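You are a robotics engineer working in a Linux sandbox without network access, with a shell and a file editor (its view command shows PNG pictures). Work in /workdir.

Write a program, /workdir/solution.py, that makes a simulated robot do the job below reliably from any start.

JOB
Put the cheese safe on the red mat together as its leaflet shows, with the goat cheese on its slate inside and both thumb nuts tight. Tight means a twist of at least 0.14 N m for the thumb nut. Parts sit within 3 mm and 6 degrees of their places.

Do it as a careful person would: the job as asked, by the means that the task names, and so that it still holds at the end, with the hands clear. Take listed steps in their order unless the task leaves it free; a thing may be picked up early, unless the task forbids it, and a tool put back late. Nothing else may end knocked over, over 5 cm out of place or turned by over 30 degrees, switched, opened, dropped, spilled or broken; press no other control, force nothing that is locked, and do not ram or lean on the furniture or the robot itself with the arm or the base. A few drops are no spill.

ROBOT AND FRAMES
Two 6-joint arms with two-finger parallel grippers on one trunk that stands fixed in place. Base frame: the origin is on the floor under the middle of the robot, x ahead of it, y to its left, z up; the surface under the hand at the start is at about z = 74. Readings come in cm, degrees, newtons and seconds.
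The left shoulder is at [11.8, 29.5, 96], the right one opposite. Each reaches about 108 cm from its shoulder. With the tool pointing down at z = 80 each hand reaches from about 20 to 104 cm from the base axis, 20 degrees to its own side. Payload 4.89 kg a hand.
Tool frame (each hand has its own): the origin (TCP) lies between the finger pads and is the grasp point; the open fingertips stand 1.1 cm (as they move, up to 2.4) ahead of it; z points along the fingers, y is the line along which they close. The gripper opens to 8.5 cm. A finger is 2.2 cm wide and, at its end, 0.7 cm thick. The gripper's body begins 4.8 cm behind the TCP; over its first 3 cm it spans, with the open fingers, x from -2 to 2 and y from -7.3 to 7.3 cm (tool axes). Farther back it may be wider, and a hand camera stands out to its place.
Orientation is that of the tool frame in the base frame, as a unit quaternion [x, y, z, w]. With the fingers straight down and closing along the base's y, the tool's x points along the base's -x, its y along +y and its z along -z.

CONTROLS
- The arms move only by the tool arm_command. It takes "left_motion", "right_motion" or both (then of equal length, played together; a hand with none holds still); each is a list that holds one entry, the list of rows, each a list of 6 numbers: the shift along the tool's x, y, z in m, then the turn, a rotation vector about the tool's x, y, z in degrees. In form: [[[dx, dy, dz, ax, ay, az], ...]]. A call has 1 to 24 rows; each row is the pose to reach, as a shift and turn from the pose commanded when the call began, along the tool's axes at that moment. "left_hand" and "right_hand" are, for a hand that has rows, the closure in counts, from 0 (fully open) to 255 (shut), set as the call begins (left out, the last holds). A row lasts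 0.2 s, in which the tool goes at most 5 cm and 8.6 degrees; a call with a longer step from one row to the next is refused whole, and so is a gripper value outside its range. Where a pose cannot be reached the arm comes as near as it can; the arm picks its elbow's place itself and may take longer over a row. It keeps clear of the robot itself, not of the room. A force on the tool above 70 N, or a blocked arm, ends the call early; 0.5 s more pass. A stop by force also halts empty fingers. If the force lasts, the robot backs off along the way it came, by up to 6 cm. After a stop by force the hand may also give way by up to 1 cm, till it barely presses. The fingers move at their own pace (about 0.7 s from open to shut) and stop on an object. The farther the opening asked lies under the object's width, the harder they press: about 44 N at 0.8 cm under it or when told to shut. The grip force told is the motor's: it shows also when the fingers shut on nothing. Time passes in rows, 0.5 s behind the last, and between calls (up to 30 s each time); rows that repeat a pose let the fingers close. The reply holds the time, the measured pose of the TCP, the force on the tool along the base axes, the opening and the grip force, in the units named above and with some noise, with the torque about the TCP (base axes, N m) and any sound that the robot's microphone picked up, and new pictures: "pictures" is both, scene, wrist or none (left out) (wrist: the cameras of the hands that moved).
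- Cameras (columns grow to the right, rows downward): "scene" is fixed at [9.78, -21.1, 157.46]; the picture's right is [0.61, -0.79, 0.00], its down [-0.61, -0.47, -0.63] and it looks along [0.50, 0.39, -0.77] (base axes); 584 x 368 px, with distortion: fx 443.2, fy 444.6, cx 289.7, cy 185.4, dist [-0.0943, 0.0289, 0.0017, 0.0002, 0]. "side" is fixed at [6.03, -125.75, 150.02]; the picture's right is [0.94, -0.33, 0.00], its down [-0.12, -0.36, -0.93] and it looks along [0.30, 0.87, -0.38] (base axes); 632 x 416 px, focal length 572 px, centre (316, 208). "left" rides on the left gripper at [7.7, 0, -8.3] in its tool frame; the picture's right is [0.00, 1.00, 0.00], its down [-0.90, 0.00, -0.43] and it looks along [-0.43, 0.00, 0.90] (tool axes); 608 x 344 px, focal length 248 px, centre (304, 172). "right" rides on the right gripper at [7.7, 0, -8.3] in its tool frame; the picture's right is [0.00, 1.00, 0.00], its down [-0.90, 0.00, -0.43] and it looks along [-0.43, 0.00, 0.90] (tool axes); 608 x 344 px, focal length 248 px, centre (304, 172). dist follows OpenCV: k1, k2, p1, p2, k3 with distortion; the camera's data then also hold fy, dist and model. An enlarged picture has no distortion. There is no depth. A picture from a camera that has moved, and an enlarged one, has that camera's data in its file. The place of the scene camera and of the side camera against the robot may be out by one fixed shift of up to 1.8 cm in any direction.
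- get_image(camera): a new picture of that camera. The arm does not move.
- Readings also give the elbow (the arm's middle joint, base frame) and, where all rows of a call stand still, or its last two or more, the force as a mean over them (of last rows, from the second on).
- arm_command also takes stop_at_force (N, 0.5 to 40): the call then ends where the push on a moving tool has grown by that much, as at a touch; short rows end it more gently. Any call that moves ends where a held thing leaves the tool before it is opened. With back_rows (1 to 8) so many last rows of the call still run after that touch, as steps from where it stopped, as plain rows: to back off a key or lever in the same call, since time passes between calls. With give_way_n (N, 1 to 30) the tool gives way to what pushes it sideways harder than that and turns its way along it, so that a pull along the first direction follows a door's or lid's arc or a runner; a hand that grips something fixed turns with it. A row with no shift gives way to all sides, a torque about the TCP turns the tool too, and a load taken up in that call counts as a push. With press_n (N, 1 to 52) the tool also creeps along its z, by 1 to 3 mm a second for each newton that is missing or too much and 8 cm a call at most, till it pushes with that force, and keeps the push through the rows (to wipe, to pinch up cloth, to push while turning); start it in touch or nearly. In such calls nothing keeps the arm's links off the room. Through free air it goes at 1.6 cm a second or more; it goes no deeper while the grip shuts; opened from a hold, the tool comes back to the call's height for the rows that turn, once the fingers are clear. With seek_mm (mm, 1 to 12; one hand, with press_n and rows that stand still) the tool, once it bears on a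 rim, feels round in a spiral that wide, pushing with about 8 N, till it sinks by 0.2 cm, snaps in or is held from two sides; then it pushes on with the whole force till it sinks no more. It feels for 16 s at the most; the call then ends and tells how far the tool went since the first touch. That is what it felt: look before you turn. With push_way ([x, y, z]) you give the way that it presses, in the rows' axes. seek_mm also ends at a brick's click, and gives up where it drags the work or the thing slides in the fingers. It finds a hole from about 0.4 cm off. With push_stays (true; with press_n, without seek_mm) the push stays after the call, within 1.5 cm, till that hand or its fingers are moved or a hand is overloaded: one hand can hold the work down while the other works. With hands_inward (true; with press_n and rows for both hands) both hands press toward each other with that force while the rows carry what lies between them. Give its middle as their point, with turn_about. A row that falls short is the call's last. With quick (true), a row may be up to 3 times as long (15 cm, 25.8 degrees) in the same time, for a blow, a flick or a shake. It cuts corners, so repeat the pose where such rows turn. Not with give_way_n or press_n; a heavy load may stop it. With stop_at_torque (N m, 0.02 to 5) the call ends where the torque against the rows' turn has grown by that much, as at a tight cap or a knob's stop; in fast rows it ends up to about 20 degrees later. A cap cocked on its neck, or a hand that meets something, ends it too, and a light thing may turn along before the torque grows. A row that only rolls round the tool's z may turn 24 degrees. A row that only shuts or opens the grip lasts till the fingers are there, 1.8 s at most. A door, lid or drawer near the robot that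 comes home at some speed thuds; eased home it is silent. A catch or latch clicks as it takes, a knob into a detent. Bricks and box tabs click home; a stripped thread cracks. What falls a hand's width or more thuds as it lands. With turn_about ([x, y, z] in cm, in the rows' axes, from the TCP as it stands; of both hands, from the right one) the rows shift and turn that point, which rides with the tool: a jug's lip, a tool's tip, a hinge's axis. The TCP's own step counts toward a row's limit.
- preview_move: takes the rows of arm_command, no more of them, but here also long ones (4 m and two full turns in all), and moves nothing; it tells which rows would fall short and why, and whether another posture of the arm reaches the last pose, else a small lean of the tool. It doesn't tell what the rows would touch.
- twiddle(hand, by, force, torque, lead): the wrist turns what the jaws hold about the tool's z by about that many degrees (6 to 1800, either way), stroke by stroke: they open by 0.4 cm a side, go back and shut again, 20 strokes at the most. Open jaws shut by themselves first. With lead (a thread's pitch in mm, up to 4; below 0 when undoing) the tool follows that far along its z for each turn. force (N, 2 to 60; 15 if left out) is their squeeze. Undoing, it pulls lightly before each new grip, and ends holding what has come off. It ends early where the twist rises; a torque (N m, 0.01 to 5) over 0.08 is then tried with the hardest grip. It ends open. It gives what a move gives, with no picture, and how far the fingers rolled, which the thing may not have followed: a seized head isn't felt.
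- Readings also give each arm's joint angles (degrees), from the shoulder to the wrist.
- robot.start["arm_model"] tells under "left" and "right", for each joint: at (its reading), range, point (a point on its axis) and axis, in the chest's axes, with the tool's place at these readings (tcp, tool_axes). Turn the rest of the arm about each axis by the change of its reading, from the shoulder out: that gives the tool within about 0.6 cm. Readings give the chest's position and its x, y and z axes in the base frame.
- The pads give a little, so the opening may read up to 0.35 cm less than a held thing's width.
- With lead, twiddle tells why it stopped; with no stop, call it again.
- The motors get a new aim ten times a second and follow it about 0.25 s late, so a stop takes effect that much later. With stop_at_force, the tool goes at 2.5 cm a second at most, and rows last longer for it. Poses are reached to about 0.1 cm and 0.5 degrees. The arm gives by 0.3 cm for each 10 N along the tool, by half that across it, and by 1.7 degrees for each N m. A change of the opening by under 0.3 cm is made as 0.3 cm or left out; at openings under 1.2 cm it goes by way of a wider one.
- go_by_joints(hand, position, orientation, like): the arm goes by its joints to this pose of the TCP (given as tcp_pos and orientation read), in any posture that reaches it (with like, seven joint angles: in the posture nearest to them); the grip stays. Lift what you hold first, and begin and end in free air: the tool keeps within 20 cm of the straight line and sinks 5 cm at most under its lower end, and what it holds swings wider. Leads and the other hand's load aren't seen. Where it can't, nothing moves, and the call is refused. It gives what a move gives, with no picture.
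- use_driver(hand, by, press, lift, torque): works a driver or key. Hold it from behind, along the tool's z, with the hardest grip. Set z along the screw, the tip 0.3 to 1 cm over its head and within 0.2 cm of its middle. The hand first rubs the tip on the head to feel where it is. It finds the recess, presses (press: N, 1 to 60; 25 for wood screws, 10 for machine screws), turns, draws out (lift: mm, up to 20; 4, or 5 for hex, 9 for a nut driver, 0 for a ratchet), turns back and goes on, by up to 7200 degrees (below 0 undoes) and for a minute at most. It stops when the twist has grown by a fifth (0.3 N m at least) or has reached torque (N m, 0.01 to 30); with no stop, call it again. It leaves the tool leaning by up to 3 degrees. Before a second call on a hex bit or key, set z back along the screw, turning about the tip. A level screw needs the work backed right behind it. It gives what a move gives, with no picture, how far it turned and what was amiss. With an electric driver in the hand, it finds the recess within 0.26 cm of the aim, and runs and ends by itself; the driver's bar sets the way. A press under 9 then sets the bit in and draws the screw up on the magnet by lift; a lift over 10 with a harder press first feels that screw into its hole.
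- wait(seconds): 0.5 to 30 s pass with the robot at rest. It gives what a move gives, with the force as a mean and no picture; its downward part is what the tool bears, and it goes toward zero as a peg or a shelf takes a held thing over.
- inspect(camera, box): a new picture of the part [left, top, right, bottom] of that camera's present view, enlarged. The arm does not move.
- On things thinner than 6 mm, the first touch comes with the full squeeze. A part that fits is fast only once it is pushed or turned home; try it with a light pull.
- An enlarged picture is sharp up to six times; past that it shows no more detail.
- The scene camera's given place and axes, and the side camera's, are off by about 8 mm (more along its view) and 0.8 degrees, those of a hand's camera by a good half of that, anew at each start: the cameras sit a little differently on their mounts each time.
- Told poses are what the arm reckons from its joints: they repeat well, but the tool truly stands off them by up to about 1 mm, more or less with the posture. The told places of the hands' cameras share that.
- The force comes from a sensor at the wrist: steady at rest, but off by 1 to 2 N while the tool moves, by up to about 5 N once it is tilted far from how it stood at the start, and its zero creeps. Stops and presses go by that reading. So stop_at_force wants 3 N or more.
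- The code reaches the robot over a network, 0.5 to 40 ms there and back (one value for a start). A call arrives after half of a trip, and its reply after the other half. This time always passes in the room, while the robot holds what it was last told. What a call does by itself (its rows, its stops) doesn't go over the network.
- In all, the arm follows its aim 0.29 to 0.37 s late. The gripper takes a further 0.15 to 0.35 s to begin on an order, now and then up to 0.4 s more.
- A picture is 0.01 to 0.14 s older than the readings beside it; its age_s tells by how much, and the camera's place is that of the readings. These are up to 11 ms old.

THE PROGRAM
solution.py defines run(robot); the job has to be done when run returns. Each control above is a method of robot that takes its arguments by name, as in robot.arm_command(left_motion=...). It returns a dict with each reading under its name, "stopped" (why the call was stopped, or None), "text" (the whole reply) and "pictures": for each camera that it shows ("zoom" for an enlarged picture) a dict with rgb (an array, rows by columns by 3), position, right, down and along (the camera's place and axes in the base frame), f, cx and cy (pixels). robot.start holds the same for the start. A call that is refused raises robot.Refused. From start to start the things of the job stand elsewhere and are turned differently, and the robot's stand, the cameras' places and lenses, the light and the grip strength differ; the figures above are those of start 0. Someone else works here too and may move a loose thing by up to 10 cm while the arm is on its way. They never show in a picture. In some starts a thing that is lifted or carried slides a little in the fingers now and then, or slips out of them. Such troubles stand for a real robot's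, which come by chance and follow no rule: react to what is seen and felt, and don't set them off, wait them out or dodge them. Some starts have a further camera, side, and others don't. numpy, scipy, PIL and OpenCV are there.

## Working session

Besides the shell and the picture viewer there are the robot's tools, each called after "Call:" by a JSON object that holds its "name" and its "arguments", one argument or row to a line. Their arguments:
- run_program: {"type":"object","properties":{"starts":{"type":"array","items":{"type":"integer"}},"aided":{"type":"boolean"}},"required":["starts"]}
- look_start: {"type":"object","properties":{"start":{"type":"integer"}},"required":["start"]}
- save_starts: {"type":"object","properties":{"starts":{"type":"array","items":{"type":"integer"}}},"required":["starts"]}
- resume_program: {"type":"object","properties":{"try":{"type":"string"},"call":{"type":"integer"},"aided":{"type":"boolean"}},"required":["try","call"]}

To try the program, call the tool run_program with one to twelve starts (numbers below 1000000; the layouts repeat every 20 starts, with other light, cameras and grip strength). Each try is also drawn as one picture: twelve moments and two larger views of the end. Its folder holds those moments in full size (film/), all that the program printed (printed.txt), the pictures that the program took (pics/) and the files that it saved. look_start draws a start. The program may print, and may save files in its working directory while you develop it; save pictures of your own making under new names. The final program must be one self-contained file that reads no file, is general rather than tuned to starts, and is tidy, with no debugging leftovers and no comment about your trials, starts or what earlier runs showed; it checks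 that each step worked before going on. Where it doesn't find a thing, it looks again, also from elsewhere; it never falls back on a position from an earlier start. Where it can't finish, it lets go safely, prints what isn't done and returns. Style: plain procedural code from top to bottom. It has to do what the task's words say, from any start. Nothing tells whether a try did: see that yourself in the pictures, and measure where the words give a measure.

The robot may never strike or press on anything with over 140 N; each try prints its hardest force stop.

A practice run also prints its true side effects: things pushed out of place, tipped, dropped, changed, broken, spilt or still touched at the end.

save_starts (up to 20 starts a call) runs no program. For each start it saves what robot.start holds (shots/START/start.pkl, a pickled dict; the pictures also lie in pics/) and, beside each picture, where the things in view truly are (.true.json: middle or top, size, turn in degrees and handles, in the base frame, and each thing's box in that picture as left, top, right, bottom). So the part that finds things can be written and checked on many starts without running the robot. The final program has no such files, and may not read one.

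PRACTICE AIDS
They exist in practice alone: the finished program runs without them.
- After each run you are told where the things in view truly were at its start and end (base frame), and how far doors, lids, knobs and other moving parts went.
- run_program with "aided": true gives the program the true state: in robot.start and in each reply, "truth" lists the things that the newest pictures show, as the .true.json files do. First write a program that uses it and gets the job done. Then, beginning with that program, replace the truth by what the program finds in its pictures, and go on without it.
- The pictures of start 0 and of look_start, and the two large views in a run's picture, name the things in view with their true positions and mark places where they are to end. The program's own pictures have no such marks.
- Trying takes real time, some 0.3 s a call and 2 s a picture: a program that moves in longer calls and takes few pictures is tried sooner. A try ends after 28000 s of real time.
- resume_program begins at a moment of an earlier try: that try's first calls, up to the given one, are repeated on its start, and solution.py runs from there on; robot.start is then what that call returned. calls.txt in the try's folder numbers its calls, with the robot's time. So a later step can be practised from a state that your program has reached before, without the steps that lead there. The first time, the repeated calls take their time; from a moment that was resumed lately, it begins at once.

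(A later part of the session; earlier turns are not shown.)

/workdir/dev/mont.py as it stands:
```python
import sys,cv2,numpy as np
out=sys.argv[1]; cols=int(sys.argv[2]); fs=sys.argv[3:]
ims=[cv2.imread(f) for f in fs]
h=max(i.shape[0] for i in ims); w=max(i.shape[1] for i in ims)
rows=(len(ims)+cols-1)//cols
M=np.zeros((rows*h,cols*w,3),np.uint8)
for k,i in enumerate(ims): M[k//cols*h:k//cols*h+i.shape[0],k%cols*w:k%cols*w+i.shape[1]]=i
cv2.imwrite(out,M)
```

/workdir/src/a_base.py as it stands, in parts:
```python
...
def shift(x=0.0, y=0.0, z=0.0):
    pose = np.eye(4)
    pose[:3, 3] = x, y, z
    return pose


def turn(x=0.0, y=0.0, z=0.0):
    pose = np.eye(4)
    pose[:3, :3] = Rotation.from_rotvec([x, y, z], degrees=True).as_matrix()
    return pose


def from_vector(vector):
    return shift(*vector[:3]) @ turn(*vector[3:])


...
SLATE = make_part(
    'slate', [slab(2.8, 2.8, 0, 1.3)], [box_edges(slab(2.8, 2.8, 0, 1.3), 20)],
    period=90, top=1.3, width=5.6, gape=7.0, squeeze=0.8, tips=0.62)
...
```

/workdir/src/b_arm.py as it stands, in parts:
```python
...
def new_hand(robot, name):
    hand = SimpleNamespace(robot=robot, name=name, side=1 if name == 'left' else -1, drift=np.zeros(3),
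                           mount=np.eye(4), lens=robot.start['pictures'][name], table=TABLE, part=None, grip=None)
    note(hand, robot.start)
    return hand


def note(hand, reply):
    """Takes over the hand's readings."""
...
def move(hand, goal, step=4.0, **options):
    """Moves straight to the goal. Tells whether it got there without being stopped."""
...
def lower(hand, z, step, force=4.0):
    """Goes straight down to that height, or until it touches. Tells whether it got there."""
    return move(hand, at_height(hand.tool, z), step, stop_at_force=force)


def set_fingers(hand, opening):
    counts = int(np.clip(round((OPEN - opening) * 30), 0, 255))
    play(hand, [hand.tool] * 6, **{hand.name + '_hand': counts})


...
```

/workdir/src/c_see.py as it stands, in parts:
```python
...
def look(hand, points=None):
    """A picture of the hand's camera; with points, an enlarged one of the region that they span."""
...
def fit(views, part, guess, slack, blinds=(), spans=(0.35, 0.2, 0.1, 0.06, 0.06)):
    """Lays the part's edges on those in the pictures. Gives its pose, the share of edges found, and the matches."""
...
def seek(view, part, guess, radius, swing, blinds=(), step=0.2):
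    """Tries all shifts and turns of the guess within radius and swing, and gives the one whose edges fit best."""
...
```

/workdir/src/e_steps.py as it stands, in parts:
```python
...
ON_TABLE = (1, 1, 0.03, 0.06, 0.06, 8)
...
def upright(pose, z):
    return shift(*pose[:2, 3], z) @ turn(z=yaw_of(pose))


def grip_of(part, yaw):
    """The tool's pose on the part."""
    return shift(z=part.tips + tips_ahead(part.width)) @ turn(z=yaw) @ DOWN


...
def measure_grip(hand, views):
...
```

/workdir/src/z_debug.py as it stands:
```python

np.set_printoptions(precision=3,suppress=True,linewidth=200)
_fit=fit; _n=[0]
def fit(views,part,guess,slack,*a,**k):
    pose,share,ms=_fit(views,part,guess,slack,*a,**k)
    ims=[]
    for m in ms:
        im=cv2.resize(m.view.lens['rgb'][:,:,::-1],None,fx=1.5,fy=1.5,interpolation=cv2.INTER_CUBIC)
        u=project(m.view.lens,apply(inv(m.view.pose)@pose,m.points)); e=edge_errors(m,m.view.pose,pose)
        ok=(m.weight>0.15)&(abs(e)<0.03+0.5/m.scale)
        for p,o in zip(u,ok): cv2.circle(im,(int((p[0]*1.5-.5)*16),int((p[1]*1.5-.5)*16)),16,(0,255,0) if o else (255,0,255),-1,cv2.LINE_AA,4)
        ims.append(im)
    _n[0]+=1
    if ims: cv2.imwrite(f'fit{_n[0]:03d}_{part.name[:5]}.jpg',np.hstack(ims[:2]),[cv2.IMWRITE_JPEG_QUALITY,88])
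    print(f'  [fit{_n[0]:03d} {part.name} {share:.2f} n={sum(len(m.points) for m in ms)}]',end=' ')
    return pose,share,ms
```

View /workdir/runs/010_start0/film.png

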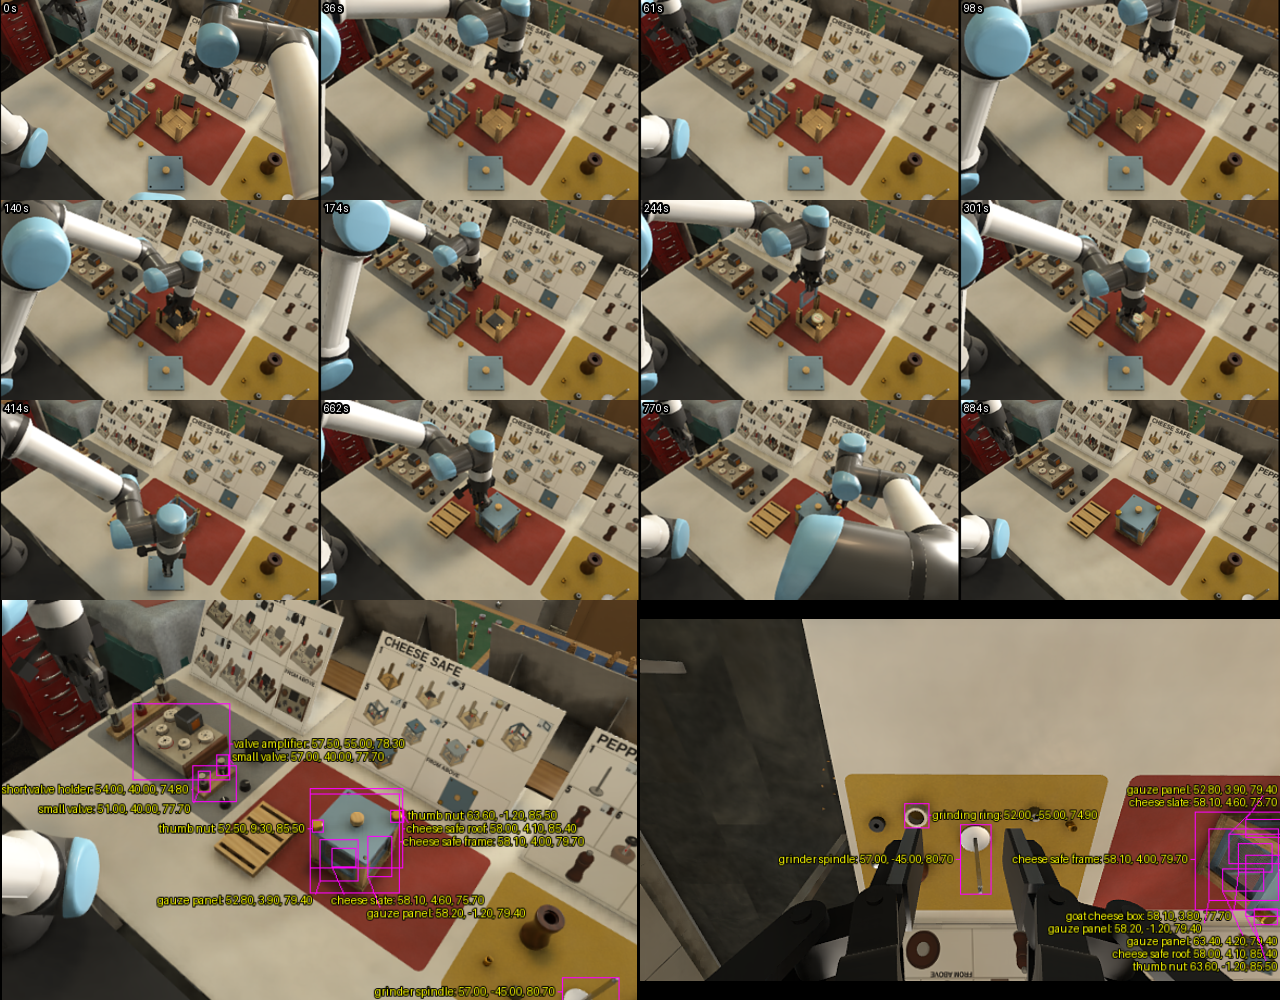

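```bash
cd /workdir/runs/010_start0; python ../../dev/mont.py /workdir/pics/m1.png 1 fit017*.jpg fit019*.jpg fit020*.jpg; python ../../dev/mont.py /workdir/pics/m2.png 1 fit057*.jpg fit059*.jpg fit060*.jpg; ls pics | head -20; ls pics | wc -l
```

```text
000_left.json
000_left.png
000_right.json
000_right.png
000_scene.json
000_scene.png
000_side.json
000_side.png
005_left.json
005_left.png
008_left.json
008_left.png
010_left.json
010_left.png
014_right.json
014_right.png
017_right.json
017_right.png
019_right.json
019_right.png
164
```

View /workdir/pics/m1.png

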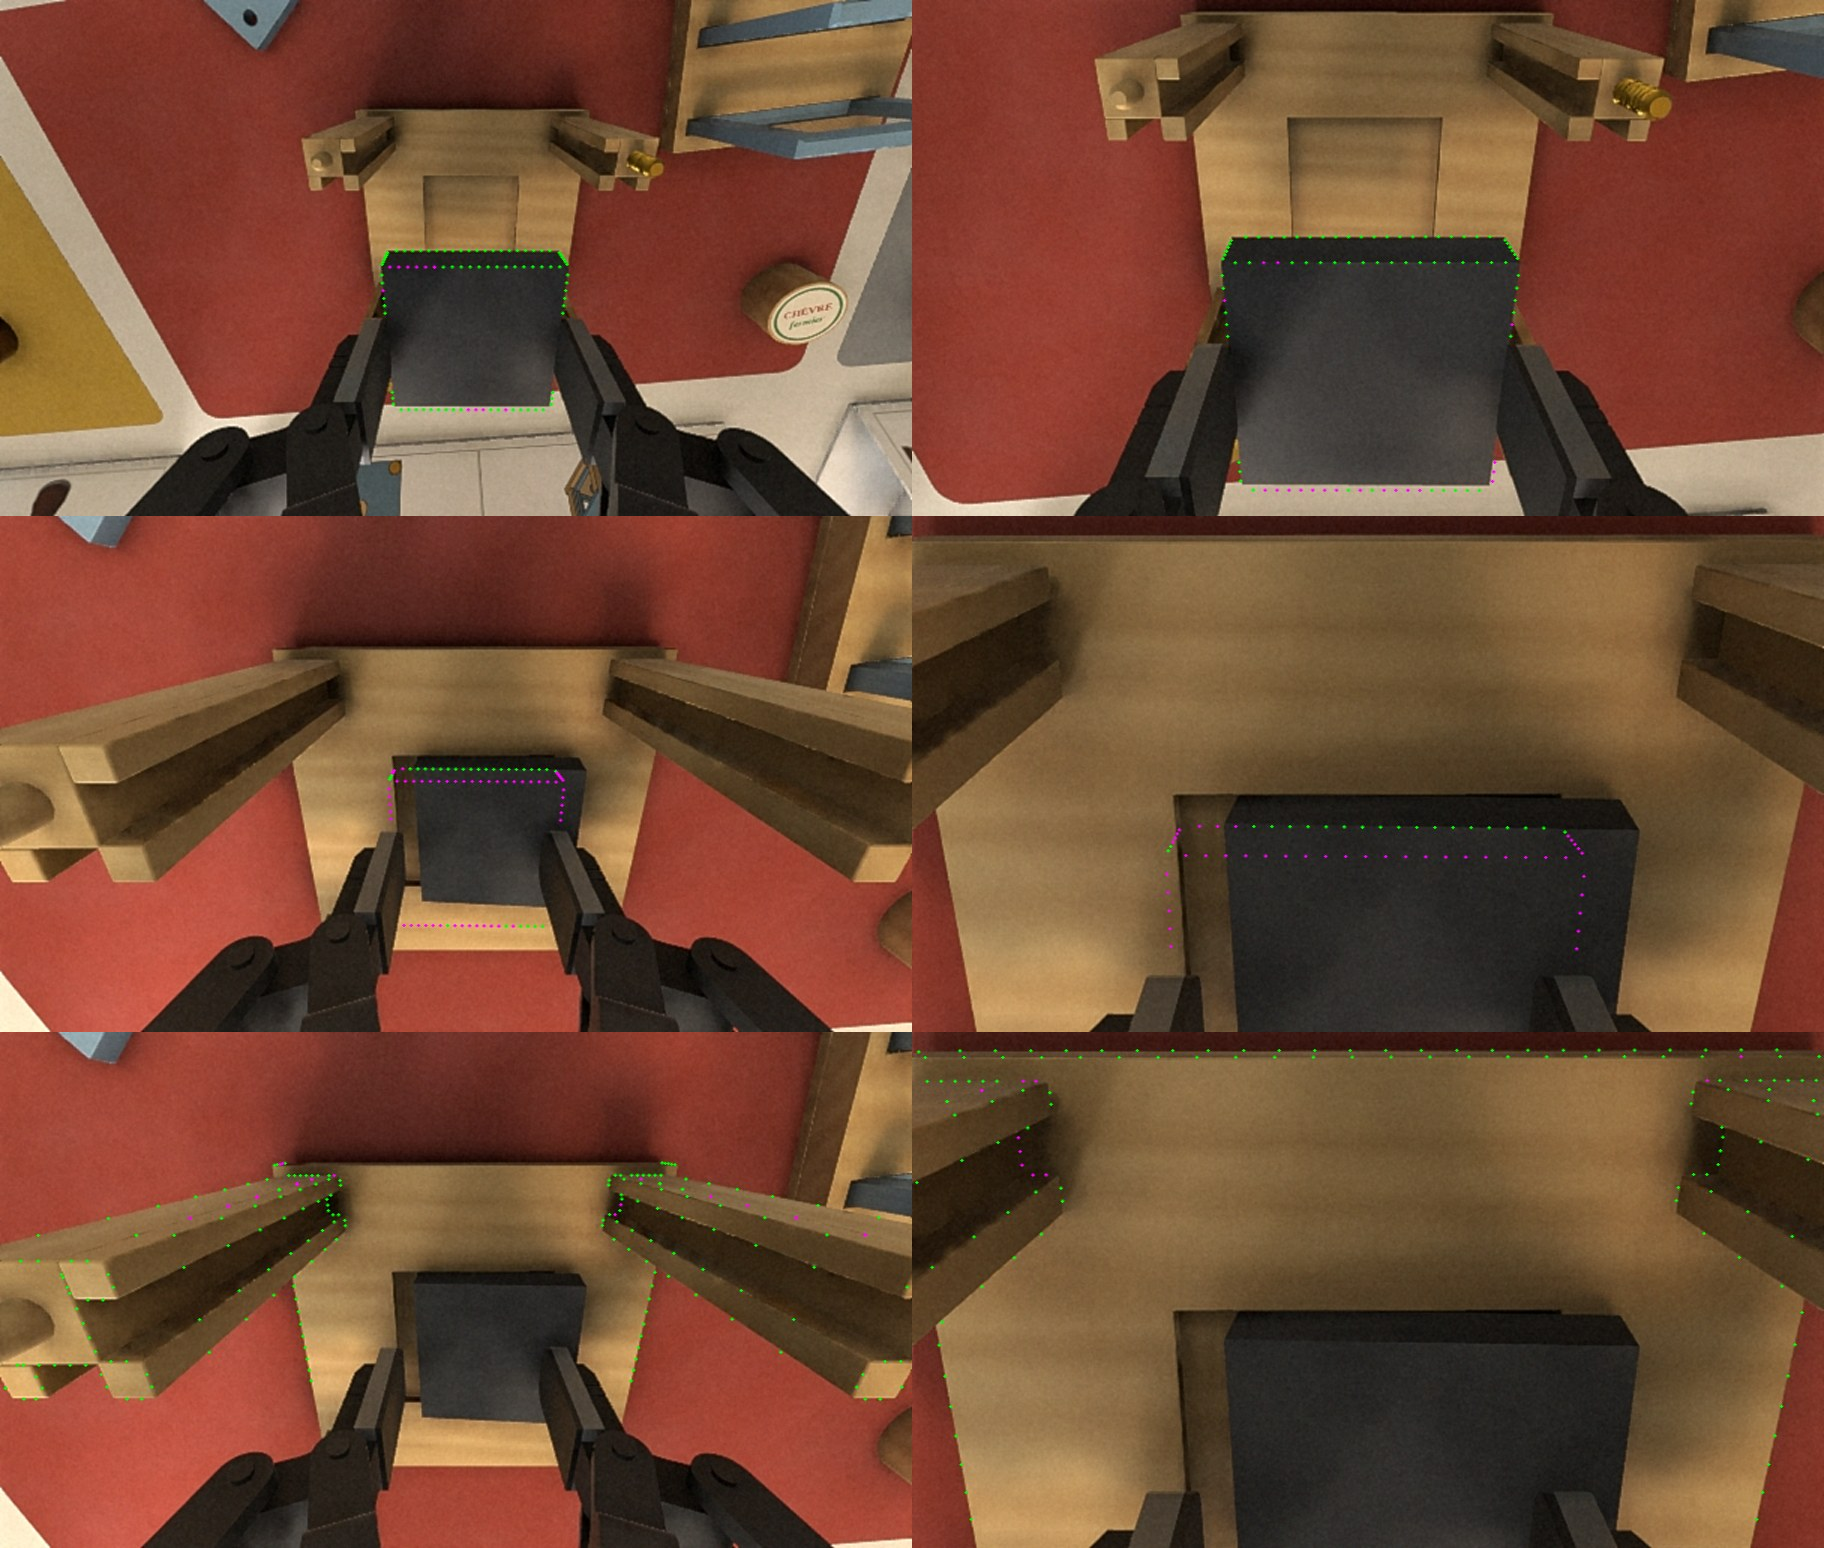

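View /workdir/pics/m2.png

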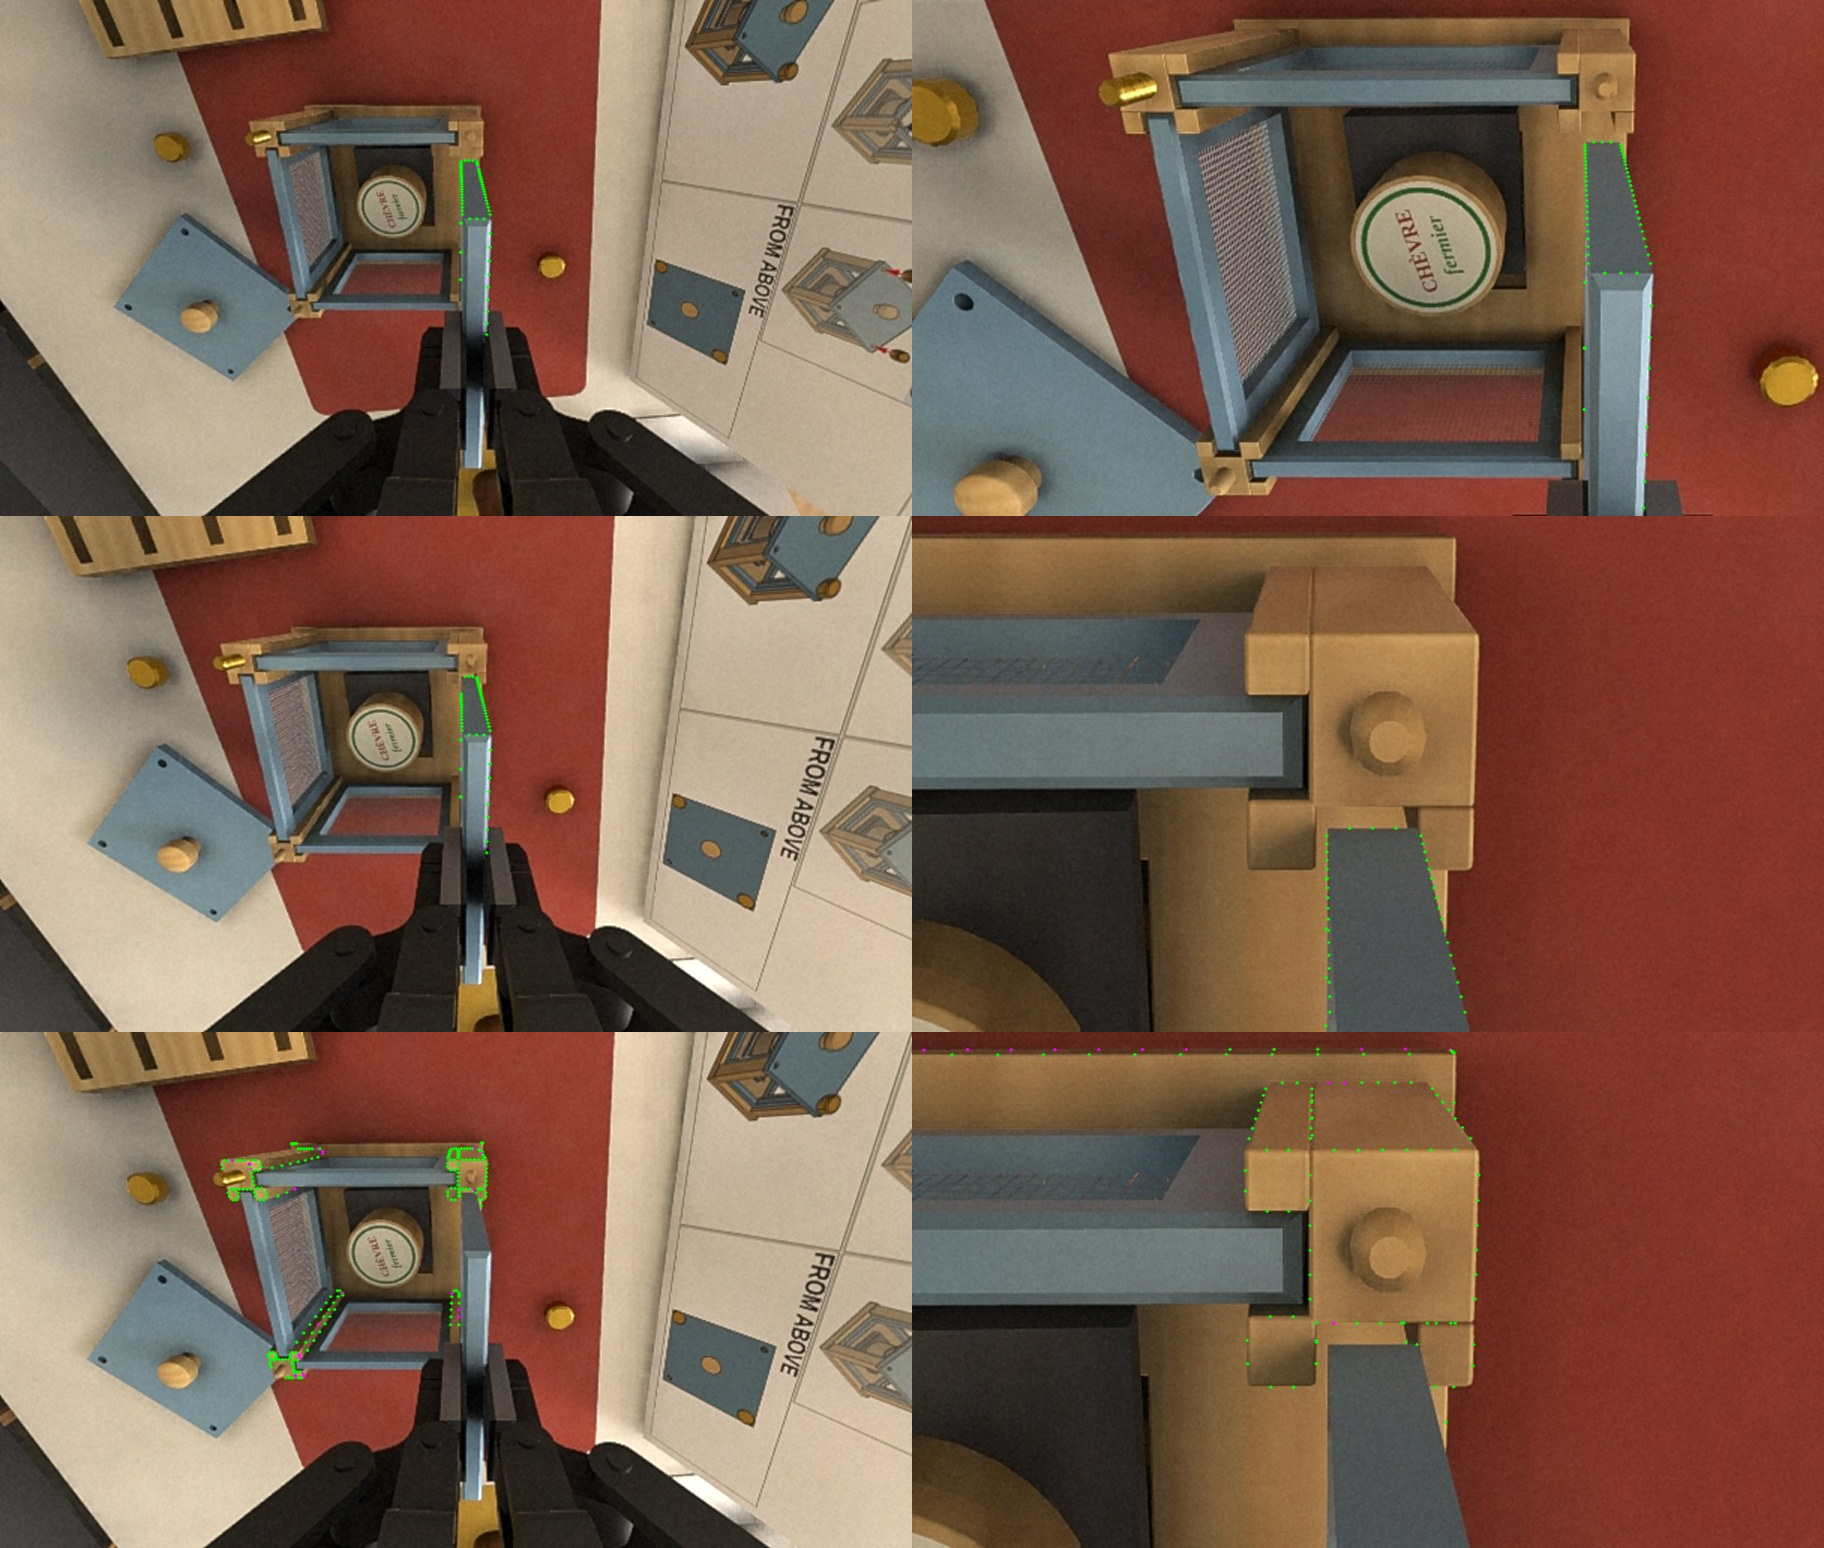

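```bash
cd /workdir/runs/010_start0; sed -n 60,95p calls.txt | cut -c1-260
```

```text
60 107.4 s arm_command
61 109.1 s arm_command
62 110.8 s arm_command
63 112.6 s arm_command
64 114.7 s arm_command
65 117.2 s arm_command
66 119.1 s arm_command
67 122.0 s arm_command
68 124.0 s arm_command
69 125.9 s arm_command
70 125.9 s get_image
71 125.9 s inspect
72 127.6 s arm_command
73 127.6 s get_image
74 127.6 s inspect
75 129.5 s arm_command
76 131.2 s arm_command
77 132.9 s arm_command
78 134.6 s arm_command
79 136.3 s arm_command
80 138.1 s arm_command
81 139.8 s arm_command
82 141.5 s arm_command
83 145.0 s arm_command
84 147.6 s arm_command
85 149.3 s arm_command
86 151.6 s arm_command
87 151.6 s inspect
88 154.0 s arm_command
89 155.5 s arm_command
90 157.8 s arm_command
91 159.7 s arm_command
92 159.7 s inspect
93 161.5 s arm_command
94 161.5 s inspect
95 163.3 s arm_command
```

```bash
cd /workdir/runs/010_start0; awk '{printf "%s:%s%s ", $1, $2, ($4=="arm_command"?"":"["$4"]")}' calls.txt | fold -w 250; ls pics | tr '\n' ' ' | sed 's/[0-9a-z_]*\.json//g'
```

```text
1:2.2 2:6.5 3:10.0 4:10.0[get_image] 5:12.3 6:12.3[get_image] 7:14.1 8:14.1[get_image] 9:18.7 10:22.2 11:22.2[get_image] 12:24.4 13:24.4[get_image] 14:26.1 15:26.1[get_image] 16:30.8 17:36.1 18:37.6 19:37.6[inspect] 20:40.5 21:40.5[inspect] 22:43.3 2
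3:43.3[inspect] 24:46.1 25:46.1[inspect] 26:49.0 27:49.0[inspect] 28:51.8 29:51.8[inspect] 30:54.7 31:54.7[inspect] 32:56.4 33:61.1 34:65.4 35:66.9 36:66.9[inspect] 37:69.7 38:69.8[inspect] 39:72.6 40:72.6[inspect] 41:75.4 42:75.4[inspect] 43:78.3 44
:78.3[inspect] 45:81.1 46:81.1[inspect] 47:84.0 48:84.0[inspect] 49:85.7 50:90.4 51:92.1 52:94.4 53:98.3 54:100.2 55:100.2[inspect] 56:102.2 57:102.2[inspect] 58:104.0 59:105.7 60:107.4 61:109.1 62:110.8 63:112.6 64:114.7 65:117.2 66:119.1 67:122.0 6
8:124.0 69:125.9 70:125.9[get_image] 71:125.9[inspect] 72:127.6 73:127.6[get_image] 74:127.6[inspect] 75:129.5 76:131.2 77:132.9 78:134.6 79:136.3 80:138.1 81:139.8 82:141.5 83:145.0 84:147.6 85:149.3 86:151.6 87:151.6[inspect] 88:154.0 89:155.5 90:1
57.8 91:159.7 92:159.7[inspect] 93:161.5 94:161.5[inspect] 95:163.3 96:165.0 97:166.7 98:169.4 99:171.9 100:173.8 101:176.6 102:178.9 103:180.6 104:180.6[get_image] 105:180.6[inspect] 106:182.6 107:182.7[get_image] 108:182.7[inspect] 109:184.5 110:18
6.2 111:187.9 112:190.8 113:193.2 114:194.9 115:197.0 116:197.0[inspect] 117:199.6 118:201.1 119:204.4 120:205.9 121:205.9[inspect] 122:207.7 123:207.7[inspect] 124:209.4 125:211.2 126:212.9 127:215.4 128:217.7 129:219.6 130:221.9 131:225.2 132:226.6
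 133:226.6[get_image] 134:226.6[inspect] 135:228.0 136:228.0[get_image] 137:228.0[inspect] 138:229.8 139:231.6 140:233.3 141:235.0 142:236.7 143:238.4 144:240.1 145:241.8 146:243.6 147:245.3 148:249.8 149:254.5 150:256.8 151:258.5 152:260.2 153:260.2
[inspect] 154:262.2 155:263.7 156:267.1 157:268.6 158:268.6[inspect] 159:270.4 160:270.4[inspect] 161:272.1 162:273.9 163:276.4 164:278.9 165:280.8 166:283.1 167:285.2 168:286.6 169:286.6[get_image] 170:286.6[inspect] 171:288.0 172:288.0[get_image] 1
73:288.1[inspect] 174:289.9 175:294.6 176:299.6 177:301.0 178:303.5 179:305.2 180:307.0 181:307.0[inspect] 182:309.0 183:310.5 184:312.6 185:314.1 186:314.1[inspect] 187:315.9 188:315.9[inspect] 189:317.7 190:319.4 191:321.9 192:324.4 193:326.4 194:3
28.7 195:332.0 196:333.3 197:333.3[get_image] 198:333.3[inspect] 199:334.8 200:334.8[get_image] 201:334.8[inspect] 202:339.8 203:344.8 204:347.0 205:349.5 206:351.2 207:352.9 208:352.9[inspect] 209:355.0 210:356.5 211:359.8 212:361.3 213:361.3[inspec
t] 214:363.1 215:363.1[inspect] 216:364.9 217:366.6 218:368.3 219:370.8 220:373.1 221:375.0 222:377.4 223:379.7 224:381.0 225:381.0[get_image] 226:381.0[inspect] 227:382.4 228:382.5[get_image] 229:382.5[inspect] 230:384.3 231:386.0 232:387.8 233:389.
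5 234:391.2 235:392.9 236:394.6 237:396.4 238:399.0 239:400.7 240:402.0 241:402.0[inspect] 242:404.4 243:405.9 244:408.4 245:410.3 246:410.3[inspect] 247:412.1 248:412.1[inspect] 249:413.9 250:415.6 251:417.3 252:420.0 253:422.6 254:424.5 255:427.2 2
56:429.7 257:431.4 258:431.4[get_image] 259:431.4[inspect] 260:433.5 261:434.8 262:434.8[get_image] 263:436.5 264:438.2 265:440.0 266:441.7 267:443.4 268:445.1 269:446.8 270:448.5 271:450.2 272:455.0 273:456.7 274:459.2 275:460.9 276:462.4 277:462.4[
inspect] 278:464.8 279:466.4 280:468.5 281:470.4 282:470.4[inspect] 283:472.1 284:472.2[inspect] 285:474.5 286:476.8 287:478.8 288:481.7 289:483.4 290:485.1 291:485.1[get_image] 292:485.1[inspect] 293:486.8 294:488.5 295:490.2 296:491.9 297:495.1 298
:562.0[twiddle] 299:628.0[twiddle] 300:662.3[twiddle] 301:664.6 302:666.4 303:667.9 304:667.9[inspect] 305:669.5 306:673.4 307:675.9 308:680.0 309:681.9 310:681.9[inspect] 311:683.7 312:683.7[inspect] 313:685.5 314:687.8 315:690.3 316:692.2 317:695.1
 318:697.0 319:698.7 320:698.8[get_image] 321:698.8[inspect] 322:700.4 323:702.1 324:704.7 325:770.5[twiddle] 326:835.4[twiddle] 327:871.2[twiddle] 328:873.6 329:875.3 330:876.8 331:876.8[inspect] 332:878.2 333:879.7 334:884.5  000_left.png  000_right.png  000_scene.png  000_side.png  005_left.png  008_left.png  010_left.png  014_right.png  017_right.png  019_right.png  025_zoom.png  027_zoom.png  030_zoom.png  032_zoom.png  035_zoom.png  037_zoom.png  040_zoom.png  047_zoom.png  049_zoom.png  052_zoom.png  054_zoom.png  057_zoom.png  059_zoom.png  062_zoom.png  071_zoom.png  073_zoom.png  090_left.png  091_zoom.png  093_left.png  094_zoom.png  110_zoom.png  116_zoom.png  118_zoom.png  130_left.png  131_zoom.png  133_left.png  134_zoom.png  144_zoom.png  150_zoom.png  152_zoom.png  163_left.png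  164_zoom.png  166_left.png  167_zoom.png  186_zoom.png  191_zoom.png  194_zoom.png  204_left.png  205_zoom.png  207_left.png  208_zoom.png  217_zoom.png  222_zoom.png  224_zoom.png  234_left.png  235_zoom.png  238_left.png  239_zoom.png  247_zoom.png  252_zoom.png  254_zoom.png  265_left.png  266_zoom.png  268_left.png  269_zoom.png  282_zoom.png  287_zoom.png  289_zoom.png  300_left.png  301_zoom.png  304_left.png  321_zoom.png  326_zoom.png  328_zoom.png  335_left.png  336_zoom.png  352_zoom.png  358_zoom.png  360_zoom.png  369_right.png  370_zoom.png  382_zoom.png 
```

```bash
cd /workdir; cat > dev/x1.py <<'EOF'

def run(robot):
    robot.start['pictures']={'left':robot.get_image(camera='left')['pictures']['left']}
    hand=new_hand(robot,'left'); hand.mount=from_vector([-0.489,-0.213,0.044,0.167,-0.333,0.025])
    pose=shift(72.54,7.69,74.04)@turn(z=18.9); part=SLATE
    for tips in (0.62,0.45,0.25):
        part.tips=tips
        v=look(hand); pose,_,_=fit([v],part,seek(v,part,pose,1,6),ON_TABLE)
        goal=upright(pose,74.04)@grip_of(part,0)
        move(hand,shift(z=1.5)@goal); lower(hand,goal[2,3],0.4)
        set_fingers(hand,part.width-part.squeeze); print('tips',tips,hand.opening,hand.reply['left_gripper_force'])
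        hand.part,hand.grip=part,inv(grip_of(part,0))
        measure_grip(hand,[look(hand)])
        move(hand,shift(z=1.0)@hand.tool,0.5); measure_grip(hand,[look(hand)])
        note(hand,robot.wait(seconds=8)); measure_grip(hand,[look(hand)])
        print(move(hand,shift(z=3)@hand.tool,3),move(hand,shift(z=-3)@hand.tool,3),hand.reply['stopped']); measure_grip(hand,[look(hand)])
        print(move(hand,shift(z=12)@hand.tool,3),hand.reply['stopped']); measure_grip(hand,[look(hand)])
        print(move(hand,shift(z=-12)@hand.tool,3),hand.reply['stopped']); measure_grip(hand,[look(hand)])
        lower(hand,goal[2,3],0.2); set_fingers(hand,7); move(hand,shift(z=2)@goal)
EOF
cat src/a_base.py src/b_arm.py src/c_see.py src/e_steps.py src/z_debug.py dev/x1.py > solution.py
```

```text
(no output)
```

Call:
{"name": "resume_program", "arguments": {
  "try": "010_start0",
  "call": 63,
  "aided": true
}}

```text
start 0: the program ran to its end; ended at 199 s after 58 calls; force stops 0; side effects: none; picture: runs/011_start0/film.png
truly, at the start (base frame, cm): cheese safe frame middle [59.1, 4.6, 79.7], turned -97.0 degrees; cheese slate middle [72.5, 7.5, 74.6], turned 19.0 degrees; goat cheese box middle [67.3, 25.4, 75.4], turned 100.0 degrees; gauze panel middle [42.4, 21.6, 78.7], turned -90.0 degrees; gauze panel middle [46.6, 21.6, 78.7], turned -90.0 degrees; gauze panel middle [50.8, 21.6, 78.7], turned -90.0 degrees; gauze panel middle [55.0, 21.6, 78.7], turned -90.0 degrees; cheese safe roof middle [39.5, -4.3, 75.6], turned -142.0 degrees; thumb nut middle [42.5, 10.0, 74.8], turned 132.0 degrees; thumb nut middle [71.2, -3.4, 74.8], turned 21.0 degrees; small valve middle [51.0, 40.0, 77.7], turned -125.0 degrees; small valve middle [57.0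, 40.0, 77.7], turned -40.0 degrees; valve amplifier middle [57.5, 55.0, 78.3], turned -90.0 degrees; short valve holder middle [54.0, 40.0, 74.8], turned -90.0 degrees; control knob middle [51.0, 33.7, 74.9], turned -30.0 degrees; transformer cover middle [68.0, 38.5, 76.3], turned -90.0 degrees
truly, at the end (base frame, cm): cheese safe frame middle [59.1, 4.6, 79.7], turned -97.0 degrees; cheese slate middle [72.5, 7.6, 74.7], turned 20.0 degrees; goat cheese box middle [67.3, 25.4, 75.4], turned 100.0 degrees; gauze panel middle [42.4, 21.6, 78.7], turned -90.0 degrees; gauze panel middle [46.6, 21.6, 78.7], turned -90.0 degrees; gauze panel middle [50.8, 21.6, 78.7], turned -90.0 degrees; gauze panel middle [55.0, 21.6, 78.7], turned -90.0 degrees; cheese safe roof middle [39.5, -4.3, 75.6], turned -142.0 degrees; thumb nut middle [42.5, 10.0, 74.8], turned 132.0 degrees; thumb nut middle [71.2, -3.4, 74.8], turned 21.0 degrees; leaflet middle [89.1, 3.0, 87.3], turned -91.0 degrees; panel holder middle [48.7, 21.6, 74.8], turned -90.0 degrees; control knob middle [57.5, 33.7, 74.9], turned -130.0 degrees; transformer cover middle [68.0, 38.5, 76.3], turned -90.0 degrees; control knob middle [51.0, 33.7, 74.9], turned -30.0 degrees; grinding ring middle [52.0, -55.0, 74.9], turned -90.0 degrees
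  [fit001 slate 0.96 n=112] tips 0.62 5.59 38.7
  [fit002 slate 0.86 n=71] slate in hand [-0.031  0.005  0.076  0.003 -0.056 -0.14 ] 0.86
  [fit003 slate 0.94 n=71] slate in hand [-0.042  0.     0.085  0.02   0.056 -0.199] 0.94
  [fit004 slate 0.97 n=70] slate in hand [-0.018 -0.001  0.087  0.022 -0.417 -0.23 ] 0.97
True True None
  [fit005 slate 0.99 n=69] slate in hand [-0.01  -0.001  0.083  0.025 -0.579 -0.243] 0.99
True None
  [fit006 slate 0.75 n=69] slate in hand [ 0.015  0.001  0.091  0.05  -0.287 -0.304] 0.75
True None
  [fit007 slate 1.00 n=70] slate in hand [-0.018  0.001  0.096  0.043 -0.533 -0.299] 1.0
  [fit008 slate 0.98 n=112] tips 0.45 5.59 31.6
  [fit009 slate 0.91 n=69] slate in hand [-0.023 -0.004  0.019 -0.065 -0.605  0.19 ] 0.91
  [fit010 slate 0.97 n=69] slate in hand [-0.006 -0.009  0.026 -0.074 -0.872  0.217] 0.97
  [fit011 slate 0.93 n=68] slate in hand [-0.012 -0.01   0.053 -0.107 -1.26   0.237] 0.93
True True None
  [fit012 slate 0.97 n=68] slate in hand [ 0.003 -0.012  0.033 -0.13  -1.294  0.254] 0.97
False stopped in row 7 (left hand): the held thing left the tool; the commanded pose is now the measured one
  [fit013 slate 0.28 n=64] slate in hand [-0.18  -0.014  0.265 -0.146  1.713  0.271] 0.28
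True None
  [fit014 slate 0.35 n=62] slate in hand [ 0.058 -0.009  0.202 -0.1    1.421  0.17 ] 0.35
  [fit015 slate 1.00 n=112] tips 0.25 5.59 38.5
  [fit016 slate 1.00 n=65] slate in hand [ 0.066  0.002  0.021 -0.017 -1.346  0.005] 1.0
  [fit017 slate 0.98 n=65] slate in hand [ 0.062  0.004  0.034 -0.022 -1.386 -0.002] 0.98
  [fit018 slate 0.98 n=65] slate in hand [ 0.068  0.003  0.021 -0.016 -1.382 -0.029] 0.98
True True None
  [fit019 slate 0.97 n=65] slate in hand [ 0.076  0.001  0.009 -0.014 -1.402 -0.044] 0.97
False stopped in row 5 (left hand): the held thing left the tool; the commanded pose is now the measured one
  [fit020 slate 0.25 n=64] slate in hand [-0.132  0.001  0.063 -0.027 -1.646 -0.018] 0.25
False None
  [fit021 slate 0.32 n=62] slate in hand [ 0.098  0.001 -0.01  -0.074 -1.923  0.082] 0.32
```

```bash
cd /workdir; cat runs/011*/printed.txt | cut -c1-250
```

```text
  [fit001 slate 0.96 n=112] tips 0.62 5.59 38.7
  [fit002 slate 0.86 n=71] slate in hand [-0.031  0.005  0.076  0.003 -0.056 -0.14 ] 0.86
  [fit003 slate 0.94 n=71] slate in hand [-0.042  0.     0.085  0.02   0.056 -0.199] 0.94
  [fit004 slate 0.97 n=70] slate in hand [-0.018 -0.001  0.087  0.022 -0.417 -0.23 ] 0.97
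True True None
  [fit005 slate 0.99 n=69] slate in hand [-0.01  -0.001  0.083  0.025 -0.579 -0.243] 0.99
True None
  [fit006 slate 0.75 n=69] slate in hand [ 0.015  0.001  0.091  0.05  -0.287 -0.304] 0.75
True None
  [fit007 slate 1.00 n=70] slate in hand [-0.018  0.001  0.096  0.043 -0.533 -0.299] 1.0
  [fit008 slate 0.98 n=112] tips 0.45 5.59 31.6
  [fit009 slate 0.91 n=69] slate in hand [-0.023 -0.004  0.019 -0.065 -0.605  0.19 ] 0.91
  [fit010 slate 0.97 n=69] slate in hand [-0.006 -0.009  0.026 -0.074 -0.872  0.217] 0.97
  [fit011 slate 0.93 n=68] slate in hand [-0.012 -0.01   0.053 -0.107 -1.26   0.237] 0.93
True True None
  [fit012 slate 0.97 n=68] slate in hand [ 0.003 -0.012  0.033 -0.13  -1.294  0.254] 0.97
False stopped in row 7 (left hand): the held thing left the tool; the commanded pose is now the measured one
  [fit013 slate 0.28 n=64] slate in hand [-0.18  -0.014  0.265 -0.146  1.713  0.271] 0.28
True None
  [fit014 slate 0.35 n=62] slate in hand [ 0.058 -0.009  0.202 -0.1    1.421  0.17 ] 0.35
  [fit015 slate 1.00 n=112] tips 0.25 5.59 38.5
  [fit016 slate 1.00 n=65] slate in hand [ 0.066  0.002  0.021 -0.017 -1.346  0.005] 1.0
  [fit017 slate 0.98 n=65] slate in hand [ 0.062  0.004  0.034 -0.022 -1.386 -0.002] 0.98
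  [fit018 slate 0.98 n=65] slate in hand [ 0.068  0.003  0.021 -0.016 -1.382 -0.029] 0.98
True True None
  [fit019 slate 0.97 n=65] slate in hand [ 0.076  0.001  0.009 -0.014 -1.402 -0.044] 0.97
False stopped in row 5 (left hand): the held thing left the tool; the commanded pose is now the measured one
  [fit020 slate 0.25 n=64] slate in hand [-0.132  0.001  0.063 -0.027 -1.646 -0.018] 0.25
False None
  [fit021 slate 0.32 n=62] slate in hand [ 0.098  0.001 -0.01  -0.074 -1.923  0.082] 0.32
```

```bash
cd /workdir/runs/011_start0; python ../../dev/mont.py /workdir/pics/m1.png 2 fit006*.jpg fit012*.jpg fit013*.jpg fit014*.jpg fit019*.jpg fit020*.jpg; cat calls.txt | awk '{printf "%s:%s%s ", $1, $2, ($4=="arm_command"?"":"["$4"]")}' | fold -w 250
```

```text
1:2.2 2:6.5 3:10.0 4:10.0[get_image] 5:12.3 6:12.3[get_image] 7:14.1 8:14.1[get_image] 9:18.7 10:22.2 11:22.2[get_image] 12:24.4 13:24.4[get_image] 14:26.1 15:26.1[get_image] 16:30.8 17:36.1 18:37.6 19:37.6[inspect] 20:40.5 21:40.5[inspect] 22:43.3 2
3:43.3[inspect] 24:46.1 25:46.1[inspect] 26:49.0 27:49.0[inspect] 28:51.8 29:51.8[inspect] 30:54.7 31:54.7[inspect] 32:56.4 33:61.1 34:65.4 35:66.9 36:66.9[inspect] 37:69.7 38:69.8[inspect] 39:72.6 40:72.6[inspect] 41:75.4 42:75.4[inspect] 43:78.3 44
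:78.3[inspect] 45:81.1 46:81.1[inspect] 47:84.0 48:84.0[inspect] 49:85.7 50:90.4 51:92.1 52:94.4 53:98.3 54:100.2 55:100.2[inspect] 56:102.2 57:102.2[inspect] 58:104.0 59:105.7 60:107.4 61:109.1 62:110.8 63:112.6 64:112.6[get_image] 65:112.6[get_imag
e] 66:114.0 67:115.9 68:118.4 69:118.4[get_image] 70:120.1 71:120.1[get_image] 72:128.7[wait] 73:128.7[get_image] 74:130.2 75:131.7 76:131.7[get_image] 77:133.9 78:133.9[get_image] 79:136.0 80:136.0[get_image] 81:138.1 82:140.5 83:141.8 84:141.8[get_
image] 85:143.1 86:145.1 87:147.4 88:147.4[get_image] 89:149.1 90:149.1[get_image] 91:157.6[wait] 92:157.6[get_image] 93:159.2 94:160.7 95:160.7[get_image] 96:162.6 97:162.6[get_image] 98:164.7 99:164.7[get_image] 100:166.0 101:168.3 102:169.6 103:16
9.6[get_image] 104:170.9 105:172.9 106:175.4 107:175.4[get_image] 108:177.1 109:177.1[get_image] 110:185.7[wait] 111:185.7[get_image] 112:187.2 113:188.7 114:188.7[get_image] 115:190.3 116:190.3[get_image] 117:193.1 118:193.1[get_image] 119:194.3 120
:197.7 121:199.0 
```

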